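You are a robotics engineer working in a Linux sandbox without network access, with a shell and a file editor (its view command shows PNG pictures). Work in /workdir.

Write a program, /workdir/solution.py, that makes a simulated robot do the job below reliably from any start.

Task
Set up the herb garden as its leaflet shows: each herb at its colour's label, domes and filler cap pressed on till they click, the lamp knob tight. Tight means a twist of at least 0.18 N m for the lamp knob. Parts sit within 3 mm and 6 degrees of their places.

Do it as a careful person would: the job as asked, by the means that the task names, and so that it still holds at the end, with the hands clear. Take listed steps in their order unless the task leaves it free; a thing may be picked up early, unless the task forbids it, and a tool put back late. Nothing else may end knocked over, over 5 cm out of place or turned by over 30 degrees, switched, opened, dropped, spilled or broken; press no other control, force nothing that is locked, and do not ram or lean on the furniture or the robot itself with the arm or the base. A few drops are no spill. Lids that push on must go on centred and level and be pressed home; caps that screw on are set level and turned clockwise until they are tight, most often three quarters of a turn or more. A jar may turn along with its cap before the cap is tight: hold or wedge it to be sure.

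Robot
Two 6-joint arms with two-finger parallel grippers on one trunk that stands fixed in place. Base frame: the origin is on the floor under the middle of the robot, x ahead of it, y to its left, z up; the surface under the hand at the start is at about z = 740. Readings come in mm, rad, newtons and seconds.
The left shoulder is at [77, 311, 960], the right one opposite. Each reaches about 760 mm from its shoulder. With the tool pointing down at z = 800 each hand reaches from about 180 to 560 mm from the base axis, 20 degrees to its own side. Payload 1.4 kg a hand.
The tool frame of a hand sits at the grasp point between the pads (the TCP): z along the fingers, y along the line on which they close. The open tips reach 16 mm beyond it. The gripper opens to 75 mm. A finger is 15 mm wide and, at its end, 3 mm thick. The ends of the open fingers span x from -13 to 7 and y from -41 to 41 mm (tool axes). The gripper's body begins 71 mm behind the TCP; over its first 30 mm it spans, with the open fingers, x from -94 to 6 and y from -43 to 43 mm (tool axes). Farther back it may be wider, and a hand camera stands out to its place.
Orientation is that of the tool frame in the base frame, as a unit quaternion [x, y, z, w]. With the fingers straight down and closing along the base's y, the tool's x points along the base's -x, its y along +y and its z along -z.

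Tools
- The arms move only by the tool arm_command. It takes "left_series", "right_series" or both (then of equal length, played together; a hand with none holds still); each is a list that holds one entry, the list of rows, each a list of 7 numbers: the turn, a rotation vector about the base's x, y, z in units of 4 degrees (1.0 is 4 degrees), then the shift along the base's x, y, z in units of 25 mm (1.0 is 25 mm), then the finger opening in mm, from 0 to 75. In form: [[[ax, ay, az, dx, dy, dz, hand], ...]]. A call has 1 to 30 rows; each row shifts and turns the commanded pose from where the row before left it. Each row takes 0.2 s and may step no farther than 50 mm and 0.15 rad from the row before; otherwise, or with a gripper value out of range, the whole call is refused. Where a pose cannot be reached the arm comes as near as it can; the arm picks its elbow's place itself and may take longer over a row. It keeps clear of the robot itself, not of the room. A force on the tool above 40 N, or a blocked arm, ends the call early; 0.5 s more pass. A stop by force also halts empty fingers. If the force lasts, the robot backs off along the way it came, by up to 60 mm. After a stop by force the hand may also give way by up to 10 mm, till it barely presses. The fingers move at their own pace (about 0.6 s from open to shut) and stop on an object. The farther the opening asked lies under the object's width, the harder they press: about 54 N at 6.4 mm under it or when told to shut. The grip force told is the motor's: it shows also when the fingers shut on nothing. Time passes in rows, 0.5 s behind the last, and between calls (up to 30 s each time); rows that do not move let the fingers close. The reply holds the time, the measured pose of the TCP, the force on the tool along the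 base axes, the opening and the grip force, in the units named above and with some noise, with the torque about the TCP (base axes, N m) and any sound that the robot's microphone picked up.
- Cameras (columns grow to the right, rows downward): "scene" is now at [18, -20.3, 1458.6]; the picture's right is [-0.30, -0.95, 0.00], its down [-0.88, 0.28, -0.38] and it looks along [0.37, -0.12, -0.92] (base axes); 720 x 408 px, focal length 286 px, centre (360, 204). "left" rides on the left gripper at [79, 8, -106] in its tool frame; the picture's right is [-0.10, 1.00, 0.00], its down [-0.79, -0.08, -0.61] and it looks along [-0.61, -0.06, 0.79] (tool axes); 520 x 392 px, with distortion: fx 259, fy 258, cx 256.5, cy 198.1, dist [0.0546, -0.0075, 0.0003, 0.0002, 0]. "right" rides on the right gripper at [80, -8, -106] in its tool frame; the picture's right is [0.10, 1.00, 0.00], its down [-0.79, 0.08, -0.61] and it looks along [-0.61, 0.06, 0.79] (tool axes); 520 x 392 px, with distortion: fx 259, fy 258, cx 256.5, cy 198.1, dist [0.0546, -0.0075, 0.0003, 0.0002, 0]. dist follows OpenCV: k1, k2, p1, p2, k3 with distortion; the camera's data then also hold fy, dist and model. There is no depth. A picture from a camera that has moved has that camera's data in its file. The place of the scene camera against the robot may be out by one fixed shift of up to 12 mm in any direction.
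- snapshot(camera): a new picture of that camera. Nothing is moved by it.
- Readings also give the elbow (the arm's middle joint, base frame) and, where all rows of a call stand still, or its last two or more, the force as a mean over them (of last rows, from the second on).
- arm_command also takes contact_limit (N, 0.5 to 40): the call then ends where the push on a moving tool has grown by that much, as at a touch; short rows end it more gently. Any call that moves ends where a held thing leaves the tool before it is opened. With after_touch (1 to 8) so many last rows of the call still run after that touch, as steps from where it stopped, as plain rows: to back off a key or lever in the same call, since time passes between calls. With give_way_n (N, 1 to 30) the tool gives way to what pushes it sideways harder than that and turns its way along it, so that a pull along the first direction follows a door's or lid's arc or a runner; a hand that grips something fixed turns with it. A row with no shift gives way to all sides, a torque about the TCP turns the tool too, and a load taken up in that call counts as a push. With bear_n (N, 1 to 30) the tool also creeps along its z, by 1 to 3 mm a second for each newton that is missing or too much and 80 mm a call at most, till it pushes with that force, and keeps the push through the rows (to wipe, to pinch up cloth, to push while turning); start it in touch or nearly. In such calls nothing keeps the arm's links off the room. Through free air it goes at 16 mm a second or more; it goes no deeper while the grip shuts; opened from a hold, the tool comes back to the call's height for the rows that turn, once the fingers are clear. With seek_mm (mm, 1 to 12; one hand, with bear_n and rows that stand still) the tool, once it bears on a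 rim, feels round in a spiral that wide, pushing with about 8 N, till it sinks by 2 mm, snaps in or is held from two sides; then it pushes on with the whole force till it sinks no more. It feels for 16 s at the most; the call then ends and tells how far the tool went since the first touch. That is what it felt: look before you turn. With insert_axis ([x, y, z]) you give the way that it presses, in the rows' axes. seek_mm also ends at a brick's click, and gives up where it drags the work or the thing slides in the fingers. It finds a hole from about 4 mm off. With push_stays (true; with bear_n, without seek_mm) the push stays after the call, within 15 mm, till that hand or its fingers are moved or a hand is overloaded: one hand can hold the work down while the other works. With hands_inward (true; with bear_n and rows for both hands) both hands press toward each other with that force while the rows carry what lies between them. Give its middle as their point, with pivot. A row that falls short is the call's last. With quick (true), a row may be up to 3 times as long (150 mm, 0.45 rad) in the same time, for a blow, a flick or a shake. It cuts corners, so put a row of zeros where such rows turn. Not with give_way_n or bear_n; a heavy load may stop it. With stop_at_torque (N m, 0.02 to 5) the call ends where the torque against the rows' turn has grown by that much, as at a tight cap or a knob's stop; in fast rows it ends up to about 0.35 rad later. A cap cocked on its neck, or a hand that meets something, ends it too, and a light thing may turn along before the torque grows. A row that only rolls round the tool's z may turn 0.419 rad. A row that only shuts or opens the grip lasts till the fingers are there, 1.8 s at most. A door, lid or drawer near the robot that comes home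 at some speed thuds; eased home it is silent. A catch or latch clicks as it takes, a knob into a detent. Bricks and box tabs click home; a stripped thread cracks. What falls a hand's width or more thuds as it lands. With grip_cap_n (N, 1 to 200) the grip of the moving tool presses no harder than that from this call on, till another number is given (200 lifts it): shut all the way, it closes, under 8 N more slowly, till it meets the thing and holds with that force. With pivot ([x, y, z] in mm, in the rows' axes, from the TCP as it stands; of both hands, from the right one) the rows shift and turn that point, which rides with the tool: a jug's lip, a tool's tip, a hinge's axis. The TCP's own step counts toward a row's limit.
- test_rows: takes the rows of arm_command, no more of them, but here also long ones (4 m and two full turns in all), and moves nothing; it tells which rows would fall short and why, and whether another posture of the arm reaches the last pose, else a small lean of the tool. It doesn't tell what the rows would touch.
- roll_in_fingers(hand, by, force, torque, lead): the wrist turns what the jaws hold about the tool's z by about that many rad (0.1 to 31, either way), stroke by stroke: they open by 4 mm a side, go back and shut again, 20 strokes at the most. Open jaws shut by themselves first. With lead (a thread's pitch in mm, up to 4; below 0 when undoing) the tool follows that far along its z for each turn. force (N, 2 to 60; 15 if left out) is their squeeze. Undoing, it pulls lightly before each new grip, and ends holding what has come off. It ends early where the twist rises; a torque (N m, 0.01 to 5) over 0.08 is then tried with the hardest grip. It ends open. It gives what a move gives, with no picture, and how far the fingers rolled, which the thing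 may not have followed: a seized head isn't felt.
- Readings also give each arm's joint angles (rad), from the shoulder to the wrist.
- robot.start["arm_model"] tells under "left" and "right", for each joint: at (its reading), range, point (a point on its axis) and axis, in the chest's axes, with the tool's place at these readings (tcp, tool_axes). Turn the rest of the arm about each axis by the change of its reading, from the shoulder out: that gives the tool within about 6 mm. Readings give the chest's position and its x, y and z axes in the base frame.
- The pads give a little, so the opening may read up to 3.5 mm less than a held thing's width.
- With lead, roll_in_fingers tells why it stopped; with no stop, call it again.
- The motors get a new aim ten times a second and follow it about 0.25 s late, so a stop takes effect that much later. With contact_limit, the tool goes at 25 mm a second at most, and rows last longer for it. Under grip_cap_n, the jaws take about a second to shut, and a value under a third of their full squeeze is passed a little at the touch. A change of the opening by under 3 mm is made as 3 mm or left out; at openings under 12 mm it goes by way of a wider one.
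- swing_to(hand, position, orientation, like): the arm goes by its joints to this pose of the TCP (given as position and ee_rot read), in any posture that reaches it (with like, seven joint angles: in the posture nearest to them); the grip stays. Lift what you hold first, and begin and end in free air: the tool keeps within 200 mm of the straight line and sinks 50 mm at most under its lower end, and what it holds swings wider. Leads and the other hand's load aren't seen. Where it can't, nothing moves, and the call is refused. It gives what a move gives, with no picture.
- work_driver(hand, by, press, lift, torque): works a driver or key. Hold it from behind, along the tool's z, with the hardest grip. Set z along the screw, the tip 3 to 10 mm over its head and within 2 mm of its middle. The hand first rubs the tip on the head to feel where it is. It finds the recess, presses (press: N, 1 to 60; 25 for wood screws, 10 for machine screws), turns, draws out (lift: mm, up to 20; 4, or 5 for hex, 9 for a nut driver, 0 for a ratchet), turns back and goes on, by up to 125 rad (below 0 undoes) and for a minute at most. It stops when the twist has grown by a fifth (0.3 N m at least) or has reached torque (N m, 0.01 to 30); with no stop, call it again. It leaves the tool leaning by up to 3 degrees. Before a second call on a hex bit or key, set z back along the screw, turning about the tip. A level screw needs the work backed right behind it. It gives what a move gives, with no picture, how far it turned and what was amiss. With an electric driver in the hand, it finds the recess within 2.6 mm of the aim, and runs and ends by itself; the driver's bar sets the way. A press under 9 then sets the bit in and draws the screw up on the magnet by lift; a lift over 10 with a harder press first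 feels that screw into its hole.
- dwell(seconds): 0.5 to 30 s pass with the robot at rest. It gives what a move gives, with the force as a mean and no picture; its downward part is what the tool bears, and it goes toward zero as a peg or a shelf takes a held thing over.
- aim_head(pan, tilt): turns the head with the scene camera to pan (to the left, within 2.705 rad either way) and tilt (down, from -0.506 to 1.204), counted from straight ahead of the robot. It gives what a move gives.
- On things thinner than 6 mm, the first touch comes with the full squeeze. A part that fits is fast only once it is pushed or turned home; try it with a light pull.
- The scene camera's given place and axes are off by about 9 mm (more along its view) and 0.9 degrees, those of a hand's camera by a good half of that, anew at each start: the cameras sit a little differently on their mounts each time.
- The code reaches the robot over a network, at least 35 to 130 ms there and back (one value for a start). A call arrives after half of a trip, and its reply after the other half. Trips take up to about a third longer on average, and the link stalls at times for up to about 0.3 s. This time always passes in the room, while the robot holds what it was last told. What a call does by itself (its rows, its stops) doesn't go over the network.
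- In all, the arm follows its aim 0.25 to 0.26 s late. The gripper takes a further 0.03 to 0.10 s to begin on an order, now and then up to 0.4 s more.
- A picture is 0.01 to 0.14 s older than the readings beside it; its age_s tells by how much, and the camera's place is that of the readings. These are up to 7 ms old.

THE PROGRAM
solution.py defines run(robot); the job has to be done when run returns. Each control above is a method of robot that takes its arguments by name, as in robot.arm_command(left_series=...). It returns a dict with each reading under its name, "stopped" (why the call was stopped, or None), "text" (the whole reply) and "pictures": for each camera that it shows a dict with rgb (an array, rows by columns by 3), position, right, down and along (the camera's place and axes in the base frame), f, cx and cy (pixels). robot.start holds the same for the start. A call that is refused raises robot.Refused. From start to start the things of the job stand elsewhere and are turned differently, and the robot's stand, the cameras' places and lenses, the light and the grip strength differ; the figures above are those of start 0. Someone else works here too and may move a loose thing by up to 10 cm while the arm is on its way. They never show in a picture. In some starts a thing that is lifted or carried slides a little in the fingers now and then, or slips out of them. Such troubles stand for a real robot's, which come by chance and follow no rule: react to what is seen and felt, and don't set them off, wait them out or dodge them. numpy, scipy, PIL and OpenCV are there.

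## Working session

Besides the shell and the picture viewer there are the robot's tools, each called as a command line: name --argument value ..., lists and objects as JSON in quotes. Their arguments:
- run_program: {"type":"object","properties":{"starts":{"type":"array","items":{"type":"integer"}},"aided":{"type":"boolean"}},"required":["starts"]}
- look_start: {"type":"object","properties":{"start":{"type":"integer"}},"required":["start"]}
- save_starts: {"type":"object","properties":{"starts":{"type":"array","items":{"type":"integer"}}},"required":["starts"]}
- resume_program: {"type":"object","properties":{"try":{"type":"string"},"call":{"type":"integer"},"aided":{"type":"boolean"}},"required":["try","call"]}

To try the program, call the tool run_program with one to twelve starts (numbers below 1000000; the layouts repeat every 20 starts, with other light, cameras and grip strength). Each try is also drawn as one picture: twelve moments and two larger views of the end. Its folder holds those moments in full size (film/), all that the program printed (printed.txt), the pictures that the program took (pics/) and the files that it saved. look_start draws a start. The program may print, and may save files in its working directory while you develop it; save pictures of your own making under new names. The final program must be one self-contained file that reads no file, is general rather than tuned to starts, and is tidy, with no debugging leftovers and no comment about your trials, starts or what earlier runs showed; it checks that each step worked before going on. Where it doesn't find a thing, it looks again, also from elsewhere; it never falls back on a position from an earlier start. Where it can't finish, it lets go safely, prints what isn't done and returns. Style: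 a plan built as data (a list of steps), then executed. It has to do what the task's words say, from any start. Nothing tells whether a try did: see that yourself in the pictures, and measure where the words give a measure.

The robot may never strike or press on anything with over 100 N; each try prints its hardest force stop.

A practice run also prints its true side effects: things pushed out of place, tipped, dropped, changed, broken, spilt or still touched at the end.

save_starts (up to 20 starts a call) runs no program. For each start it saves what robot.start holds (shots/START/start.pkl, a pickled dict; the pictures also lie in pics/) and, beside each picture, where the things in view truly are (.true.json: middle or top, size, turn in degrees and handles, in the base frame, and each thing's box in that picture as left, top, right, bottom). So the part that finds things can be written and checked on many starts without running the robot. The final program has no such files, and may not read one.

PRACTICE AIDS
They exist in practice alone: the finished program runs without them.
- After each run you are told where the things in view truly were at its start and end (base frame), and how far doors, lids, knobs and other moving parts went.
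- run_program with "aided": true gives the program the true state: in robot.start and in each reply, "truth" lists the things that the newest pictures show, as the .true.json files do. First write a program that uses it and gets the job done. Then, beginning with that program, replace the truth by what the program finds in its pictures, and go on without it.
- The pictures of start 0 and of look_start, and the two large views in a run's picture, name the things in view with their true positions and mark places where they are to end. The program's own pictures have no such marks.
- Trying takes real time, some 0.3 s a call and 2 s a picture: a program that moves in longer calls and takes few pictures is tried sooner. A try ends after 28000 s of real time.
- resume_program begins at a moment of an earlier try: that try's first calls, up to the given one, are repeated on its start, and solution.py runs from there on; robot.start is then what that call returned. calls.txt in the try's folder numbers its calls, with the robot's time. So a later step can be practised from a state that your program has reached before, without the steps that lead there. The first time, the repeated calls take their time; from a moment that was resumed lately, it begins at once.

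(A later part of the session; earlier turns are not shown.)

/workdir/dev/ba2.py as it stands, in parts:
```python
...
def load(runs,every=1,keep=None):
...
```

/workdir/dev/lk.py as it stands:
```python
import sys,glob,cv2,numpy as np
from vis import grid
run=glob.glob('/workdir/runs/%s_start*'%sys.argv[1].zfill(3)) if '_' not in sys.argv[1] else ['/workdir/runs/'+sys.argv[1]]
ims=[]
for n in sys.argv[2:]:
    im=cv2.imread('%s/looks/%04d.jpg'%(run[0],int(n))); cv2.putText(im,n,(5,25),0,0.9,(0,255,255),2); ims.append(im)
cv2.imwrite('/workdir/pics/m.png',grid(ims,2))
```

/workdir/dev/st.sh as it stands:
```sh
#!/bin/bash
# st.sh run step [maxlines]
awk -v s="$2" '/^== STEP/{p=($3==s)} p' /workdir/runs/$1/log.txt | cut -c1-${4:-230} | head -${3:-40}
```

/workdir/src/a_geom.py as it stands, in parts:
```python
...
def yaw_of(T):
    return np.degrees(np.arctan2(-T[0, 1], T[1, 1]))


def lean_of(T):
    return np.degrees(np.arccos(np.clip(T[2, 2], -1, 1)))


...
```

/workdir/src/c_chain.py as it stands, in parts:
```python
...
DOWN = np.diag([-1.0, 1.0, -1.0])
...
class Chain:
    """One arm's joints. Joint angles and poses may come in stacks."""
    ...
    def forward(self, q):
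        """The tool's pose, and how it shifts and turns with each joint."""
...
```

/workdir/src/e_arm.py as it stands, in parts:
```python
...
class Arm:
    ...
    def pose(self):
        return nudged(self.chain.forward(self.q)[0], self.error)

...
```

```bash
cd /tmp/rp; for s in 1 3 13 16 18 19; do echo "== $s"; grep -E "mast" $s.txt | cut -c1-215 | awk 'NR<=16' | sed -E 's/fix(\[[^]]*\])//; s/\| tank [^|]*//' ; done
```

```text
== 1
622 take l tcp[570 115 873]  0.88 0.1s | mast 0.84/163 d[-0.1 0.3 -0.1] E:mas[-0.2 0.1 -0]
627 take l tcp[614 115 866]  0.85 0.1s | mast 0.78/205 d[0.2 0.2 -0.2] E:mas[0.6 0.2 -0]
630 take l tcp[612 120 863]  0.88 0.1s | mast 0.85/152 d[-0.2 0.4 -0.7] E:mas[-0.7 0.5 -0]
632 take l tcp[613 121 864]  0.90 0.1s | mast 0.90/162 d[-0.1 -0.1 -0.3] E:mas[-0.8 0.8 -0]
635 insert l tcp[478 -29 946]  0.92 0.1s | mast 0.88/187 E:mas[-1.1 0 0.9]
638 insert l tcp[473 -38 919]  0.87 0.1s | mast 0.93/192 E:mas[-0.7 0.3 0.4]
641 insert l tcp[473 -39 922]  0.87 0.1s | mast 0.85/190 E:mas[-0.8 0.7 0.9]
644 insert l tcp[472 -39 920]  0.85 0.1s | mast 0.81/189 E:mas[-1.4 1.1 0.1]
646 insert l tcp[473 -38 917]  0.83 0.1s | mast 0.86/179 E:mas[-1.3 1.1 0.4]
650 insert l tcp[476 -39 924]  0.89 0.1s | mast 0.84/188 E:mas[-1.7 0.7 0.7]
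653 insert l tcp[475 -39 922]  0.87 0.1s | mast 0.87/188 E:mas[-1.4 0.4 0.6]
656 insert l tcp[477 -37 927]  0.88 0.1s | mast 0.84/189 E:mas[-1.1 0.6 0.6]
658 insert l tcp[477 -39 920]  0.88 0.1s | mast 0.85/189 E:mas[-1.4 0.3 0.5]
662 insert l tcp[473 -39 922]  0.87 0.1s | mast 0.80/188 E:mas[-1.6 1.2 0.6]
665 insert l tcp[472 -39 923]  0.86 0.1s | mast 0.82/189 E:mas[-1.9 1.1 0.1]
668 insert l tcp[472 -39 922]  0.87 0.1s | mast 0.84/188 E:mas[-0.8 1.2 -0.1]
== 3
628 take l tcp[568 123 870]  0.88 0.1s | mast 0.82/130 d[0.5 0.2 -0.1] E:mas[-3.4 1.2 -0.1]
632 take l tcp[613 122 861]  0.92 0.1s | mast 0.91/146 d[0.2 0.1 -0] E:mas[-1.6 1.3 -0.2]
635 take l tcp[619 122 866]  0.90 0.1s | mast 0.92/150 d[0 -0.1 -0.5] E:mas[-0.8 1.1 -0.2]
638 take l tcp[620 123 864]  0.90 0.1s | mast 0.89/154 d[0 -0.2 -0.4] E:mas[-0.2 1 -0.3]
640 take l tcp[619 124 860]  0.92 0.1s | mast 0.94/121 d[0 0.1 0] E:mas[-0.1 0.5 -0.3]
643 insert l tcp[479 -27 946]  0.92 0.1s | mast 0.56/133 E:mas[-4.3 0.4 1.3]
646 insert l tcp[475 -38 917]  0.89 0.1s | mast 0.64/126 E:mas[-4.7 0.7 0.8]
649 insert l tcp[474 -38 920]  0.87 0.1s | mast 0.61/125 E:mas[-4.7 0.7 1.4]
652 insert l tcp[475 -38 919]  0.89 0.1s | mast 0.64/125 E:mas[-4.3 0.6 0.7]
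654 insert l tcp[476 -39 917]  0.87 0.1s | mast 0.46/131 SLID[-4.6 1.3 3.4 -0.3 -2.9 0.6] E:mas[-2.6 1.7 0.1]
658 insert l tcp[477 -39 922]  0.88 0.1s | mast 0.77/147 E:mas[-2.2 1.2 0.3]
661 insert l tcp[475 -38 919]  0.88 0.1s | mast 0.78/149 E:mas[-2.5 1.1 0.1]
664 insert l tcp[475 -38 921]  0.88 0.1s | mast 0.83/150 E:mas[-2.4 1.5 -0.2]
666 insert l tcp[476 -39 917]  0.88 0.1s | mast 0.78/151 E:mas[-2.5 1.7 0]
670 insert l tcp[474 -36 924]  0.89 0.1s | mast 0.76/151 E:mas[-3 1.3 0.6]
673 insert l tcp[473 -37 923]  0.87 0.1s | mast 0.79/151 E:mas[-2.4 2 -0.2]
== 13
595 take l tcp[579 151 872]  0.84 0.1s | mast 0.83/185 d[-0.2 -0.1 -0.9] E:mas[0.6 -0.3 -0]
597 take l tcp[588 153 872]  0.84 0.1s | mast 0.90/147 d[0 0.1 -0.5] E:mas[0.9 -0.7 -0]
600 take l tcp[616 132 858]  0.71 0.9s | mast 0.49/123 d[0.7 0.4 0] E:mas[-4.3 -1.5 -0.1]
603 take l tcp[616 134 854]  0.70 1.6s | mast 0.49/118 d[0.5 0.5 0.2] E:mas[-2.9 -1.6 -0.1]
606 take l tcp[618 136 863]  0.72 0.9s | mast 0.49/130 d[0.2 0.3 0.1] E:mas[-2.7 -1.9 -0.1]
612 take l tcp[580 136 875]  0.81 1.0s | mast 0.67/104 d[0.3 -0.1 0.2] E:mas[-0.3 -1.7 -0.3]
617 take l tcp[624 122 866]  0.78 0.2s | mast 0.61/132 d[0.2 -0.2 0.2] E:mas[2.5 -1.3 -0.5]
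620 take l tcp[621 125 870]  0.85 0.2s | mast 0.80/141 d[-0.2 -1.1 0.4] E:mas[3.5 -0.8 -0.6]
622 take l tcp[620 120 865]  0.89 0.0s | mast 0.88/217 d[-0.2 -0.1 0.3] E:mas[2.3 -0.5 -0.4]
624 take l tcp[618 120 858]  0.88 0.1s | mast 0.87/140 d[0.3 1.1 -0.9] E:mas[3.2 0 -2.6]
627 insert l tcp[484 -35 938]  0.89 0.1s | mast 0.86/169 E:mas[2.7 -0.5 -1]
630 insert l tcp[478 -38 914]  0.84 0.1s | mast 0.78/169 E:mas[2.9 -0.3 -0.4]
633 insert l tcp[476 -34 915]  0.86 0.1s | mast 0.79/168 E:mas[3.3 -0.6 -0.7]
636 insert l tcp[476 -39 914]  0.86 0.1s | mast 0.83/170 E:mas[2.5 -0.4 -0.8]
638 insert l tcp[476 -38 909]  0.83 0.1s | mast 0.83/158 E:mas[3.1 -0.6 -1.4]
640 insert l tcp[475 -38 888]  0.83 0.1s | mast 0.85/134 E:mas[3.5 -0.3 -0.9]
== 16
564 take l tcp[567 122 875]  0.88 0.1s | mast 0.81/187 d[-0.1 0.3 -0] E:mas[-0.5 0.2 -0]
569 take l tcp[611 122 862]  0.85 0.1s | mast 0.80/216 d[0 0 -0.1] E:mas[-0.1 0.4 -0]
572 take l tcp[612 125 862]  0.82 0.1s | mast 0.74/222 d[0.1 0.1 -0.1] E:mas[0.4 0.3 -0]
575 take l tcp[614 124 866]  0.81 0.1s | mast 0.71/226 d[0.1 -0.2 -0.2] E:mas[1.9 0.1 -0]
577 take l tcp[615 124 866]  0.87 0.1s | mast 0.87/185 d[0.1 0 0] E:mas[2.8 0.2 -0]
580 insert l tcp[481 -37 944]  0.87 0.1s | mast 0.80/214 E:mas[3.3 0.6 0.1]
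583 insert l tcp[480 -40 925]  0.84 0.1s | mast 0.76/212 E:mas[3.1 0.4 -0.5]
586 insert l tcp[480 -41 924]  0.83 0.1s | mast 0.79/209 E:mas[2.8 0.4 0.3]
588 insert l tcp[481 -41 919]  0.79 0.1s | mast 0.78/203 E:mas[2.6 0.1 -0.7]
592 insert l tcp[481 -41 924]  0.82 0.1s | mast 0.75/215 E:mas[3.4 1.2 -0.2]
595 insert l tcp[482 -40 925]  0.81 0.1s | mast 0.76/213 E:mas[3 0.5 -0.4]
597 insert l tcp[482 -40 918]  0.81 0.1s | mast 0.82/197 E:mas[2.7 0.4 -0.8]
599 insert l tcp[482 -40 877]  0.80 0.2s | mast 0.81/159 E:mas[2.6 0 -0.3]
603 seated l tcp[485 -43 907]  0.77 0.1s | mast 0.70/203 MISS[-0.5 0.1 -0.3 -0.1 0.4 -0.4] E:mas[0.2 0.1 -0.3]
== 18
630 take l tcp[562 135 878]  0.89 0.1s | mast 0.87/187 d[-0.1 0.1 -0] E:mas[-0.7 0.1 -0]
634 take l tcp[608 129 860]  0.88 0.1s | mast 0.88/220 d[0 0 0.1] E:mas[-0.2 0.1 -0]
637 take l tcp[609 131 863]  0.90 0.1s | mast 0.89/222 d[0 0 -0] E:mas[-0.2 0.2 -0]
639 take l tcp[609 131 863]  0.92 0.1s | mast 0.95/184 d[0.1 0.2 0.3] E:mas[-0.2 0 -0]
642 insert l tcp[478 -43 941]  0.92 0.1s | mast 0.79/212 E:mas[-0.3 0.3 0.4]
645 insert l tcp[478 -39 925]  0.87 0.1s | mast 0.80/210 E:mas[-0.6 -0.4 0.7]
648 insert l tcp[479 -39 920]  0.87 0.1s | mast 0.79/209 E:mas[-0.5 -0.2 -0.2]
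651 insert l tcp[479 -39 924]  0.88 0.1s | mast 0.82/210 E:mas[-0.5 0.1 0.6]
653 insert l tcp[480 -39 912]  0.84 0.1s | mast 0.88/190 E:mas[-0.9 -0.1 -0.2]
655 insert l tcp[480 -39 877]  0.83 0.2s | mast 0.83/153 E:mas[-0.7 -0.1 0.1]
657 insert l tcp[479 -39 875]  0.83 0.3s | mast 0.80/151 E:mas[-1.2 0.4 0.2]
661 seated l tcp[481 -39 902]  0.83 0.2s | mast 0.87/203 MISS[-2.1 0.3 -0.4 0.2 1.5 -0.5] E:mas[-0.1 0.2 -0.4]
667 take r tcp[444 -41 890]  0.86 0.3s | mast 0.78/167 d[0.3 0.3 0.3] E:mas[0.2 0.5 -0.4]
670 take r tcp[485 -37 874]  0.79 0.2s | mast 0.71/202 d[-0.5 0.1 1.1] E:mas[-0.3 0.6 -0.4]
672 take r tcp[485 -38 874]  0.78 0.2s | mast 0.63/139 d[0.3 0.7 1.6] E:mas[0.1 0.4 -0.4]
675 insert r tcp[482 -39 955]  0.89 0.1s | mast 0.58/205 E:mas[0.9 1.3 -0.5]
== 19
637 take l tcp[568 135 876]  0.84 0.1s | mast 0.75/153 d[-0.2 0 -0.7] E:mas[-1.3 0.1 -0]
640 take l tcp[613 124 863]  0.85 0.1s | mast 0.78/168 d[0.1 0.3 -0.3] E:mas[-1.2 0.3 -0]
643 take l tcp[612 131 860]  0.83 0.1s | mast 0.74/169 d[0.2 0.1 -0.4] E:mas[-0.1 0 -0]
646 take l tcp[616 130 866]  0.83 0.1s | mast 0.75/189 d[0.1 -0.1 0.2] E:mas[0.9 -0.2 -0]
648 take l tcp[614 128 865]  0.82 0.3s | mast 0.71/144 d[0.2 0.2 -0.6] E:mas[2.6 -0.4 -0]
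651 insert l tcp[478 -32 944]  0.90 0.1s | mast 0.51/126 SLID[-2 1.7 1.6 -0.4 -1.4 0.9] E:mas[1.6 0.1 3.1]
654 insert l tcp[474 -36 934]  0.86 0.1s | mast 0.61/142 E:mas[2.4 1.3 2.5]
657 insert l tcp[475 -36 934]  0.84 0.1s | mast 0.59/136 E:mas[2.3 0.9 2.5]
660 insert l tcp[475 -36 935]  0.86 0.1s | mast 0.59/144 E:mas[1.9 1.2 2.5]
662 insert l tcp[474 -35 922]  0.82 0.1s | mast 0.57/141 E:mas[1.3 0.7 2.8]
664 insert l tcp[474 -34 904]  0.81 0.2s | mast 0.61/132 E:mas[1.9 0.4 2.6]
666 insert l tcp[475 -35 896]  0.81 0.2s | mast 0.59/127 E:mas[2.2 -0.2 2.1]
668 insert l tcp[477 -35 879]  0.84 0.3s | mast 0.45/127 SLID[0.1 0.1 2.3 0.2 -0.5 0.3] E:mas[2.9 0.1 0.1]
672 seated l tcp[478 -36 910]  0.81 0.2s | mast 0.80/192 MISS[0.4 0.4 0.5 0.1 -0.4 -0.9] E:mas[-1 -0.4 0.5]
678 take r tcp[435 -34 903]  0.87 0.3s | mast 0.74/142 d[0.4 -0.2 0.4] E:mas[-0.6 -0.5 0.5]
682 take r tcp[482 -34 874]  0.84 0.2s | mast 0.85/173 d[-0.1 -0.2 0.3] E:mas[-0.7 -0.7 0.5]
```

```bash
cd /workdir/dev; export OMP_NUM_THREADS=1; (timeout 500 python3 replay.py 3 660 640 646 654 &  timeout 500 python3 replay.py 16 600 575 583; wait); cd ../pics; python3 -c "
import cv2,numpy as np
ims=[cv2.imread('r%d.jpg'%n) for n in (640,646,575,583)]
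cv2.imwrite('m.png',cv2.resize(np.vstack([np.hstack(ims[:2]),np.hstack(ims[2:])]),None,fx=0.85,fy=0.85,interpolation=cv2.INTER_AREA))"
```

```text
(no output)
```

View /workdir/pics/m.png

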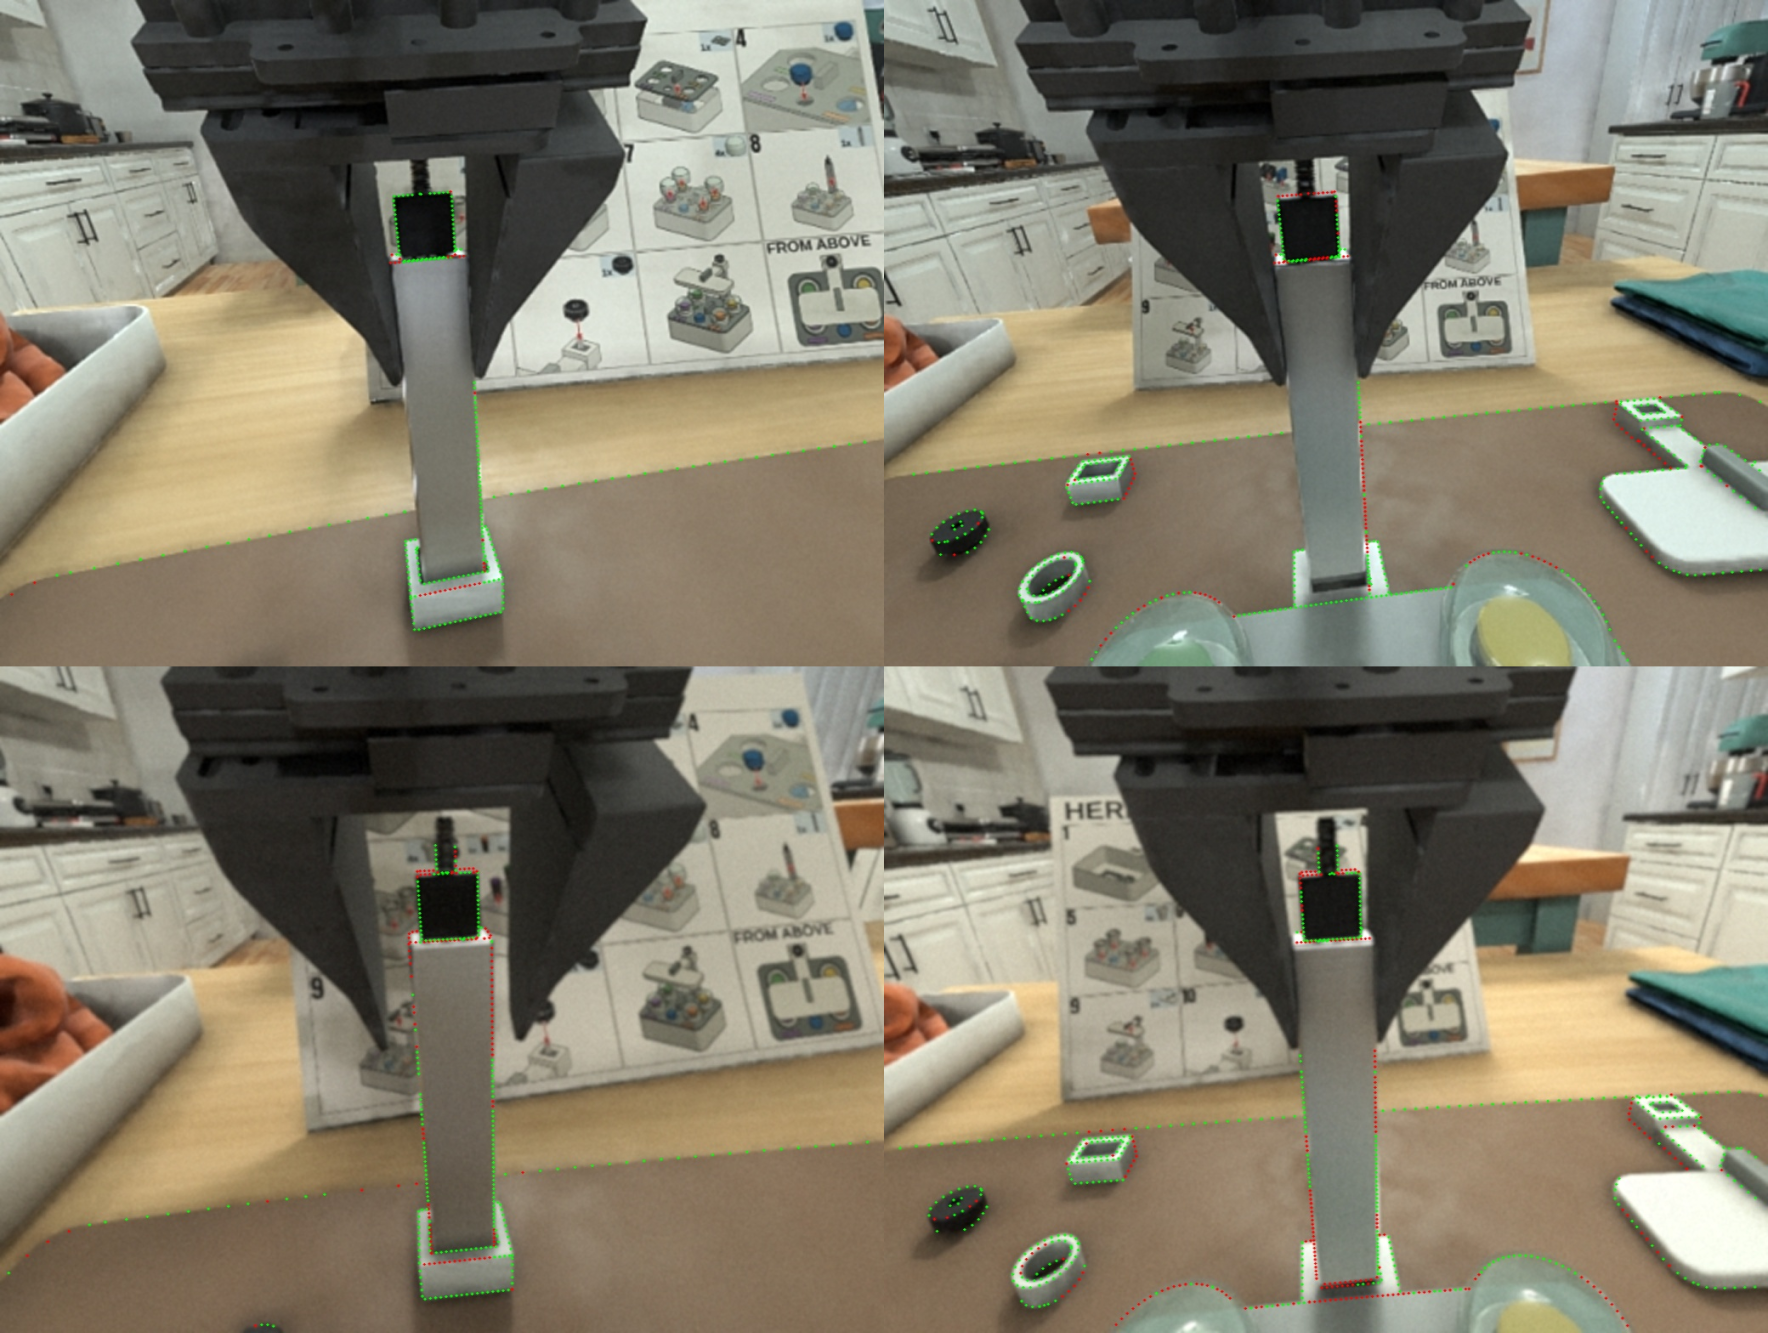

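```bash
cd /workdir/runs; for s in 1 3 13 18; do n=$(grep -n "the dome has moved" 024_start$s/log.txt | head -1 | cut -d: -f1); echo "== $s"; sed -n "$((n-3)),$((n+1))p" 024_start$s/log.txt | cut -c1-150; for c in $(sed -n "$((n-3)),$((n+1))p" 024_start$s/log.txt | grep -o '^[0-9]*'); do grep "^$c " /tmp/rp/$s.txt | cut -c1-150 | sed 's/^/   R /'; done; done; for s in 2 3; do n=$(grep -n "not get to the chive" 024_start$s/log.txt | head -1 | cut -d: -f1); echo "== $s"; sed -n "$((n-4)),$((n+1))p" 024_start$s/log.txt | cut -c1-150; for c in $(sed -n "$((n-4)),$((n+1))p" 024_start$s/log.txt | grep -o '^[0-9]*'); do grep "^$c " /tmp/rp/$s.txt | cut -c1-150| sed 's/^/   R /'; done; done
```

```text
== 1
== STEP 16 call 501 dome pressed on
503 691s take r tcp[348 -293 821] fix[-5.2 5.2 2.7 1 -0.1 0.4] w62.9 | dome 0.80/70 d[-0.5 0.5 0] E:dom[-6.3 1 -0.1]
508 696s take r tcp[353 -299 777] fix[-1.5 -0.3 -0.6 -0.1 -0.2 0] w62.9 | dome 0.62/68 d[0.1 -0.1 51.4] E:dom[-6.3 0.9 -0.1]
P dome pressed on: the dome has moved
512 706s take r tcp[356 -300 817] fix[1 -1.3 1 0.1 0.3 -0.3] w62.9 | dome 0.53/66 d[0.5 0.7 0] E:dom[-5.7 1.6 -0.1]
   R 503 take r tcp[347 -293 822] fix[0.9 0.5 0.5 0.1 -0.3 0.1] 0.83 0.1s | dome 0.80/69 d[-1 0 0] E:dom[-0.5 -1 -0.1]
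   R 508 take r tcp[353 -299 778] fix[0.2 0.1 -0.5 0 0 0.1] 0.68 0.3s | dome 0.61/73 d[-1.3 0 0] E:dom[-1.8 -1 -0.1]
   R 512 take r tcp[356 -300 817] fix[0 -0.7 0 0.1 0.1 -0.1] 0.88 0.2s | dome 0.72/69 d[1.5 -0.2 -0] E:dom[-0.3 -1.1 -0.1]
== 3
== STEP 14 call 444 dome pressed on
447 627s take r tcp[437 -217 815] fix[-1.5 -0.6 1.9 -0.1 0 0.1] w63.1 | dome 0.67/64 d[0.4 -0.1 0] E:dom[-1.4 -0.9 -0.1]
451 631s take r tcp[433 -218 773] fix[-0.4 -0.3 -0.2 0.1 0.2 0.1] w63.1 | dome 0.44/68 d[-0.9 -0.6 35.3] E:dom[-2.3 -1.5 -0.1]
P dome pressed on: the dome has moved
455 646s take r tcp[439 -218 814] fix[-0.2 0.9 -0.2 0 0 -0] w63.1 | dome 0.64/64 d[0.4 0.5 0] E:dom[-1.9 -1 -0.1]
   R 447 take r tcp[437 -217 815] fix[0.6 -0.4 0.9 0.1 -0.1 -0.1] 0.80 0.2s | dome 0.70/64 d[0.4 -0.1 0] E:dom[0.9 -0.5 -0.1]
   R 451 take r tcp[433 -218 774] fix[-0.6 -0.4 0.9 0.1 0.1 0.3] 0.72 0.3s | dome 0.32/66 d[-1.1 -0.7 0] E:dom[-0.2 -1.3 -0.1]
   R 455 take r tcp[440 -218 814] fix[0 0.6 -0.7 0 0 -0.1] 0.82 0.1s | dome 0.72/68 d[0.8 0.3 0] E:dom[0.6 -0.9 -0.1]
== 13
== STEP 14 call 435 dome pressed on
438 607s take r tcp[439 -225 812] fix[2.4 -6.3 -0.5 0.6 -0.3 0.7] w62.7 | dome 0.76/68 d[-0.4 -0.8 0] E:dom[79.4 -1.4 -0.1]
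442 611s take r tcp[437 -219 774] fix[-0.7 1.1 -0.9 -0.1 -0.1 0] w62.7 | dome 0.58/74 d[-0.7 -0.1 29.6] E:dom[78.7 -1.5 -0.1]
P dome pressed on: the dome has moved
446 627s take r tcp[434 -221 813] fix[0.3 -1.8 0.6 0.2 0.3 0.1] w62.7 | dome 0.75/67 d[0.7 -0.4 0] E:dom[-0.6 -1.9 -0.1]
   R 438 take r tcp[439 -224 813] fix[0.5 -0.8 0.3 0 0 0] 0.77 0.1s | dome 0.74/69 d[0.4 -0.4 0]
   R 442 take r tcp[436 -219 775] fix[-0.7 -1.6 0.5 0.2 -0.1 0.2] 0.82 0.3s | dome 0.67/81 d[-0.3 -0.5 0]
   R 446 take r tcp[433 -221 813] fix[-0.3 -0.1 -0.1 0 0.3 0] 0.81 0.1s | dome 0.80/70 d[0 -0.2 0] E:dom[0.7 -1.8 -0.1]
== 18
== STEP 16 call 536 dome pressed on
538 753s take r tcp[373 -299 817] fix[7 -2.5 2.2 -0.3 -0.2 0.1] w63.6 | dome 0.61/74 d[0.1 0.3 0] E:dom[8.9 -2 -0.1]
541 756s take r tcp[365 -299 776] fix[0.4 -1.1 1.4 -0.9 -0.8 -0.1] w63.6 | dome 0.59/72 d[0.7 -0.7 47.7] E:dom[9.5 -2.8 -0.1]
P dome pressed on: the dome has moved
545 765s take r tcp[364 -300 811] fix[0.5 -1 -0.5 0.6 1 0.1] w63.6 | dome 0.75/69 d[-0.6 0.8 0] E:dom[8.9 -2 -0.1]
   R 538 take r tcp[373 -300 817] fix[0.1 0.7 1.1 0.3 -0.4 0.2] 0.84 0.1s | dome 0.72/73 d[0.6 -0.5 0] E:dom[0.6 -1.1 -0.1]
   R 541 take r tcp[365 -299 775] fix[0.3 -0.4 -0.2 -0.1 -0.1 0] 0.68 0.7s | dome 0.59/78 d[-0.2 0 -0] E:dom[0.3 -1 -0.1]
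   R 545 take r tcp[363 -301 811] fix[0.1 -0.2 0.3 0.1 -0.1 0.1] 0.81 0.1s | dome 0.76/75 d[-0.1 0 0] E:dom[0.2 -1 -0.1]
== 2
427 570s take l tcp[534 111 838] fix[-1 -5.6 0.9 -0.2 0 -0.2] w41.5 | chive 0.88/87 d[-0.2 0 0] E:chi[-0.4 -1.5 -0]
431 574s take l tcp[549 115 825] fix[1 2.2 1 0.1 0 0.3] w41.5 | chive 0.87/100 d[0.2 0.1 0] E:chi[-0.2 -1.4 -0]
434 577s take l tcp[526 120 799] fix[0.5 1.2 -0.4 0.3 0.2 -0.1] w41.5 | chive 0.79/106 d[-0.4 -0.1 0] E:chi[-0.6 -1.5 -0]
437 580s take l tcp[529 117 805] fix[-1.1 -1 -1.4 -0.4 0.1 0.1] w41.5 | chive 0.74/103 d[0.2 0.2 0] E:chi[-0.4 -1.4 -0]
P herb at its label: the left hand does not get to the chive
441 596s take l tcp[530 118 829] fix[0.3 -0.1 0.6 0 -0.1 -0] w41.5 | chive 0.78/90 d[0.1 0.1 0] E:chi[-0.3 -1.2 -0]
   R 427 take l tcp[535 112 838] fix[0.1 -1.5 0.5 -0.2 -0.1 -0] 0.82 0.1s | chive 0.84/89 d[-0.1 0.3 0] E:chi[-0.5 0.1 -0]
   R 431 take l tcp[549 115 824] fix[0.6 0 1.1 0 0 0] 0.82 0.1s | chive 0.89/99 d[0 -0.1 0] E:chi[-0.4 0 -0]
   R 434 take l tcp[526 121 799] fix[0.3 1 -0.5 0 -0.1 -0] 0.80 0.3s | chive 0.79/107 d[-0.1 0.1 0] E:chi[-0.7 0.1 -0]
   R 437 take l tcp[530 117 804] fix[-0.7 -1.1 -0.5 -0.1 0.1 -0.1] 0.79 0.1s | chive 0.73/103 d[-0.1 0.2 -0] E:chi[-0.7 0.1 -0]
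   R 441 take l tcp[531 118 829] fix[-0.2 0 0 0 0 0] 0.81 0.1s | chive 0.80/87 d[0 0 -0] E:chi[-0.6 0.2 -0]
== 3
366 521s take l tcp[534 111 840] fix[-0.5 -4.3 0.8 -0.7 0.3 -0.3] w40.6 | chive 0.94/85 d[0 0.2 0] E:chi[-0.2 -0.7 -0]
371 526s take l tcp[555 115 827] fix[2.4 2.5 1.1 0.4 -0.1 0.6] w40.6 | chive 0.88/101 d[0.5 -0.3 0] E:chi[0.3 -1 -0]
374 529s take l tcp[555 115 826] fix[1 0.8 0 -0.1 -0.1 0.1] w40.6 | chive 0.97/103 d[0.1 0 0] E:chi[0.5 -0.9 -0]
377 532s take l tcp[555 115 827] fix[1.3 0.7 2 0 -0.3 0.1] w40.6 | chive 0.98/104 d[0.1 0 0] E:chi[0.5 -1 -0]
P herb at its label: the left hand does not get to the chive
381 548s take l tcp[517 115 814] fix[-3 -0.2 -2.2 -0.5 0.5 -0.5] w40.6 | chive 0.78/86 d[-0.6 0.2 0] E:chi[0 -0.7 -0]
   R 366 take l tcp[534 112 841] fix[-0.4 -1.2 0.8 -0.1 0 -0.2] 0.84 0.1s | chive 0.95/88 d[0.1 0.2 -0] E:chi[-0.3 0 -0]
   R 371 take l tcp[555 115 827] fix[1.6 0.5 1.7 0.1 -0.2 0.2] 0.85 0.1s | chive 0.88/103 d[0 -0.2 0] E:chi[-0.2 -0.3 -0]
   R 374 take l tcp[555 115 827] fix[0.8 0.6 0.2 0 -0.1 0.1] 0.88 0.1s | chive 0.97/102 d[0 -0.1 0] E:chi[-0.1 -0.4 -0]
   R 377 take l tcp[554 115 827] fix[1.5 0.6 1.6 0 -0.3 0.2] 0.87 0.1s | chive 0.97/102 d[0.1 0 -0] E:chi[0 -0.5 -0]
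   R 381 take l tcp[517 116 816] fix[-2.5 0.2 -2.3 -0.1 0.5 -0.3] 0.84 0.3s | chive 0.79/89 d[0 0.2 -0] E:chi[0 -0.2 -0]
```

```bash
cd /workdir/dev; ./st.sh 024_start2 16 30 200 | sed -E 's/fix(\[[^]]*\])//'; echo; grep -E "dome" /tmp/rp/2.txt | awk '$1>560 && $1<612' | cut -c1-200 | sed -E 's/fix(\[[^]]*\])//'
```

```text
== STEP 16 call 577 dome pressed on
579 773s take r tcp[356 -298 817]  w63.2 | dome 0.69/61 d[0.1 0.3 0] E:dom[-4.2 0.6 -0.1]
582 776s take r tcp[355 -300 779]  w63.2 | dome 0.67/64 d[1.1 -0.4 0] E:dom[-3.1 0.1 -0.1]
585 778s take r tcp[357 -298 777]  w63.2 | dome 0.53/60 d[1.1 -0.9 0] E:dom[-2 -0.8 -0.1]
587 781s take r tcp[357 -299 778]  w45.9 | dome 0.54/52 d[0.5 -0.6 0] E:dom[-1.6 -2.3 -0.1]
590 787s insert r tcp[374 -89 881]  w45.9 | tank 0.87/945 d[0.3 0.3 0.4] | dome 0.00/0 rel[-20.7 -50.6 102.3][2 -0.3 0] E:dom[3.1 1.4 -4.8]
593 791s insert r tcp[368 -88 853]  w47.6 | tank 0.90/863 d[0 0.1 0] | dome 0.00/0 rel[-26.9 -50.8 74.9][0 0.3 -0] E:dom[3.2 1 -4.2]
596 793s insert r tcp[369 -89 855]  w47.6 | tank 0.91/855 d[0 0.1 -0] | dome 0.00/0 rel[-26.3 -51.9 77][-0.1 -0.1 0] E:dom[2.6 2 -4.1]
598 795s insert r tcp[367 -89 847]  w47.6 | tank 0.89/862 d[0 0 0.1] | dome 0.00/0 rel[-27.8 -52.6 68.3][-0.2 0.1 -0] E:dom[3.2 1.3 -4.8]
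600 797s insert r tcp[367 -89 846]  w47.6 | tank 0.89/865 d[0 0 -0] | dome 0.00/0 rel[-28 -52.6 67.9][-0.2 0.2 -0] E:dom[3 1.2 -4.2]
604 801s seated r tcp[368 -89 877]  w58.5 | tank 0.90/836 d[0 -0.2 0] | dome 0.00/0 rel[-28.6 -52.3 67.7][-0.1 0.3 -0] E:dom[2.5 2.3 -0.4]
P  placed dome 0.0 0 [2.1 1.5 1.9] 0.3
609 809s press r tcp[376 -88 872]  w0.0 | tank 0.90/841 d[0 -0.1 0]
P    pressed 8 [-1.5 -1.  11.9] [1.3 0.4 2.5] False
P    pressed 12 [-2.7 -0.6 14.7] [ 2.1 -0.1  2.5] False
P    pressed 16 [ 1.4  0.6 19.5] [0.8 0.5 1.5] False
P    pressed 20 [-0.2 -0.8 22.8] [1.3 0.8 1.7] False
P    pressed 24 [-1.4 -0.3 26.8] [-0.2 -0.6 -0.3] False
621 823s press r tcp[377 -88 872]  w0.0 | tank 0.90/843 d[0 0 0]
P    pressed 8 [ 1.1  1.2 13.7] [-0.1 -0.2  2.8] False
P    pressed 12 [ 0.4 -0.2 17. ] [-0.2 -0.2  2.8] False
P    pressed 16 [ 0.3  1.  20.1] [-0.3 -0.3  2.3] False
P    pressed 20 [-1.  -0.4 23. ] [-0.5 -0.4  1.8] False
P    pressed 24 [-0.7 -2.  25.9] [-0.3 -0.3  1.4] False
P    pressed 28 [ 0.6 -1.8 27.3] [-2.4 -1.6 -0. ] False
P    pressed 32 [ 0.3 -0.7 32. ] [-3.5 -0.9 -4.3] False
P    pressed 36 [-0.9 -0.2 33.3] [-2.3 -2.8 -3.8] False
P dome pressed on: the dome does not click
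638 852s take r tcp[372 -91 880]  w62.9 | dome 0.00/0 d[0 0 0] E:dom[5 2.4 -2.3]
P dome pressed on: the dome is gone

562 insert r tcp[432 14 843]  0.75 0.7s | tank 0.63/730 d[-0.4 -0.2 -0.1] | dome 0.75/20 E:dom[-0.3 0.1 -0.3]
566 seated r tcp[431 13 872]  0.80 0.3s | tank 0.68/654 d[0.3 0 0.1] | dome 0.95/22 MISS[0 0 0.3 -0.2 -0.1 -0] E:dom[1.3 0.1 -1]
579 take r tcp[356 -298 817]  0.83 0.1s | dome 0.78/68 d[-0.5 0.1 0] E:dom[-0.1 -0.9 -0.1]
582 take r tcp[356 -299 776]  0.77 0.2s | dome 0.74/72 d[-0.7 0.1 0] E:dom[-0.8 -0.9 -0.1]
585 take r tcp[358 -297 774]  0.73 0.3s | dome 0.62/72 d[-0.4 0.2 0] E:dom[-1.2 -0.6 -0.1]
587 take r tcp[358 -297 774]  0.78 0.1s | dome 0.88/58 d[0.1 0.8 0] E:dom[-1.2 -0.8 -0.1]
590 insert r tcp[374 -88 881]  0.84 0.3s | tank 0.88/929 d[0.2 0.1 0.4] | dome 0.00/0 E:dom[-1.1 -0.1 0.2]
593 insert r tcp[368 -87 854]  0.85 0.3s | tank 0.89/858 d[-0.1 0.3 0] | dome 0.00/0 E:dom[-1 -0.2 0.8]
596 insert r tcp[368 -89 856]  0.86 0.3s | tank 0.91/855 d[0 -0.2 -0] | dome 0.00/0 E:dom[-1.5 0.5 0.9]
598 insert r tcp[367 -89 847]  0.85 0.3s | tank 0.89/858 d[0 0 0] | dome 0.00/0 E:dom[-0.9 -0.2 0.2]
600 insert r tcp[367 -89 847]  0.85 0.2s | tank 0.89/862 d[0 0.1 -0] | dome 0.00/0 E:dom[-1.2 -0.1 0.7]
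604 seated r tcp[367 -88 878]  0.86 0.3s | tank 0.89/836 d[0.1 0.2 0] | dome 0.00/0 MISS[0 0 0 0 0 0] E:dom[7 2 -2.3]
```

```bash
cd /workdir/dev; python3 lk.py 024_start3 366 371 381 384 2>&1 | tail -1; sed -n '364,378p' ../runs/024_start3/calls.txt | cut -c1-250; ./st.sh 024_start3 12 14 150; python3 - <<'E'
import pickle,numpy as np
np.set_printoptions(precision=2,suppress=True,linewidth=200)
import sys; sys.path[:0]=['/workdir/src']
from e_arm import *
st=pickle.load(open('/workdir/runs/024_start3/start.pkl','rb')); c=Chain(st,'left'); print(c.low,c.high)
for n in (366,371,374,377,381):
    raw,S,side,tr=pickle.load(open('/workdir/runs/024_start3/looks/%04d.pkl'%n,'rb')); d=S['arms'][0]
    T=c.forward(d['q'])[0]; print(n,d['q'],T[:3,3],yaw_of(T@pose(turn=DOWN)),lean_of(T@pose(turn=DOWN)),d['aim'][:3,3],d['force'],d['torque'])
E
```

```text
AttributeError: 'NoneType' object has no attribute 'shape'
364 517.2 s snapshot
365 520.9 s arm_command
366 520.9 s snapshot
367 522.2 s arm_command
368 523.1 s arm_command
369 524.5 s arm_command
370 525.8 s arm_command
371 525.9 s snapshot
372 527.3 s arm_command
373 528.6 s arm_command
374 528.7 s snapshot
375 530.1 s arm_command
376 531.5 s arm_command
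377 531.5 s snapshot
378 537.2 s arm_command
== STEP 12 call 364 herb at its label
366 521s take l tcp[534 111 840] fix[-0.5 -4.3 0.8 -0.7 0.3 -0.3] w40.6 | chive 0.94/85 d[0 0.2 0] E:chi[-0.2 -0.7 -0]
371 526s take l tcp[555 115 827] fix[2.4 2.5 1.1 0.4 -0.1 0.6] w40.6 | chive 0.88/101 d[0.5 -0.3 0] E:chi[0.3 -1 -0]
374 529s take l tcp[555 115 826] fix[1 0.8 0 -0.1 -0.1 0.1] w40.6 | chive 0.97/103 d[0.1 0 0] E:chi[0.5 -0.9 -0]
377 532s take l tcp[555 115 827] fix[1.3 0.7 2 0 -0.3 0.1] w40.6 | chive 0.98/104 d[0.1 0 0] E:chi[0.5 -1 -0]
P herb at its label: the left hand does not get to the chive
381 548s take l tcp[517 115 814] fix[-3 -0.2 -2.2 -0.5 0.5 -0.5] w40.6 | chive 0.78/86 d[-0.6 0.2 0] E:chi[0 -0.7 -0]
386 552s take l tcp[533 114 813] fix[-1.1 -1.2 -1 0.2 0 -0.1] w40.5 | chive 0.82/96 d[-0.2 0 0] E:chi[-0.3 -0.8 -0]
389 554s take l tcp[532 114 812] fix[-0.4 -1.8 0 0 -0.1 -0.2] w40.5 | chive 0.78/97 d[0.1 0 0] E:chi[-0.2 -0.8 -0]
392 556s take l tcp[532 115 809] fix[-0.2 -0.4 0 -0.1 0.1 -0.1] w40.5 | chive 0.70/97 d[-0.1 -0.1 0] E:chi[-0.2 -0.9 -0]
394 559s take l tcp[536 118 814] fix[-0.5 -0.1 -0.3 0 0.1 0.1] w24.1 | chive 0.76/72 d[0.2 -0.3 0] E:chi[0.3 0.1 -0]
397 566s insert l tcp[378 -81 897] fix[4.2 7.5 -0.6 1 -1.1 0.4] w24.1 | tank 0.87/926 d[0.3 -0.2 -0.2] | chive 0.75/82 rel[-16.1 -45.1 83.2][-0.8 -2.9
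400 569s insert l tcp[373 -91 891] fix[-0.8 0.4 -1.6 0.1 0.1 -0] w24.1 | tank 0.86/992 d[0.1 0 0] | chive 0.67/82 rel[-24.1 -55 76.6][-0.5 -0.5 0] E:c
403 571s insert l tcp[374 -92 890] fix[0 -0.8 1.6 -0.2 -0.1 -0.1] w24.1 | tank 0.87/986 d[0.1 0 -0] | chive 0.69/82 rel[-22.9 -56.2 76.2][-0.7 -0.7 0]
[-2.58 -1.54  0.03 -1.54  0.03 -2.06] [3.02 2.06 3.05 1.54 3.11 2.06]
366 [0.37 1.02 0.84 1.05 1.58 0.15] [533.63 110.52 842.23] -12.871135355667466 13.337407979926256 [534.22 113.6  835.99] [-5.5  1.8 -1.6] [-0.02 -0.03  0.02]
371 [0.36 1.   0.94 0.88 1.6  0.14] [552.16 111.77 828.16] -12.896890736665723 18.44671303668063 [524.47 117.75 799.97] [ 2.4 -0.9  5.4] [ 0.08 -0.49  0.02]
374 [0.36 0.99 0.96 0.87 1.6  0.13] [551.28 111.13 827.81] -13.412401528325379 18.612979996592994 [513.22 115.94 789.73] [ 3.2 -0.8  8.3] [ 0.12 -0.62  0.08]
377 [0.37 0.99 0.96 0.87 1.59 0.13] [549.43 109.91 826.17] -13.484523202346706 18.252345743618807 [503.   115.06 781.33] [-0.5  1.2  9.3] [ 0.09 -0.72  0.04]
381 [0.37 1.13 0.73 1.17 1.55 0.13] [514.94 111.02 816.23] -14.001599248691935 6.136776940283362 [513.8  112.81 811.82] [-4.5  1.9 -0.2] [-0.07  0.    0.02]
```

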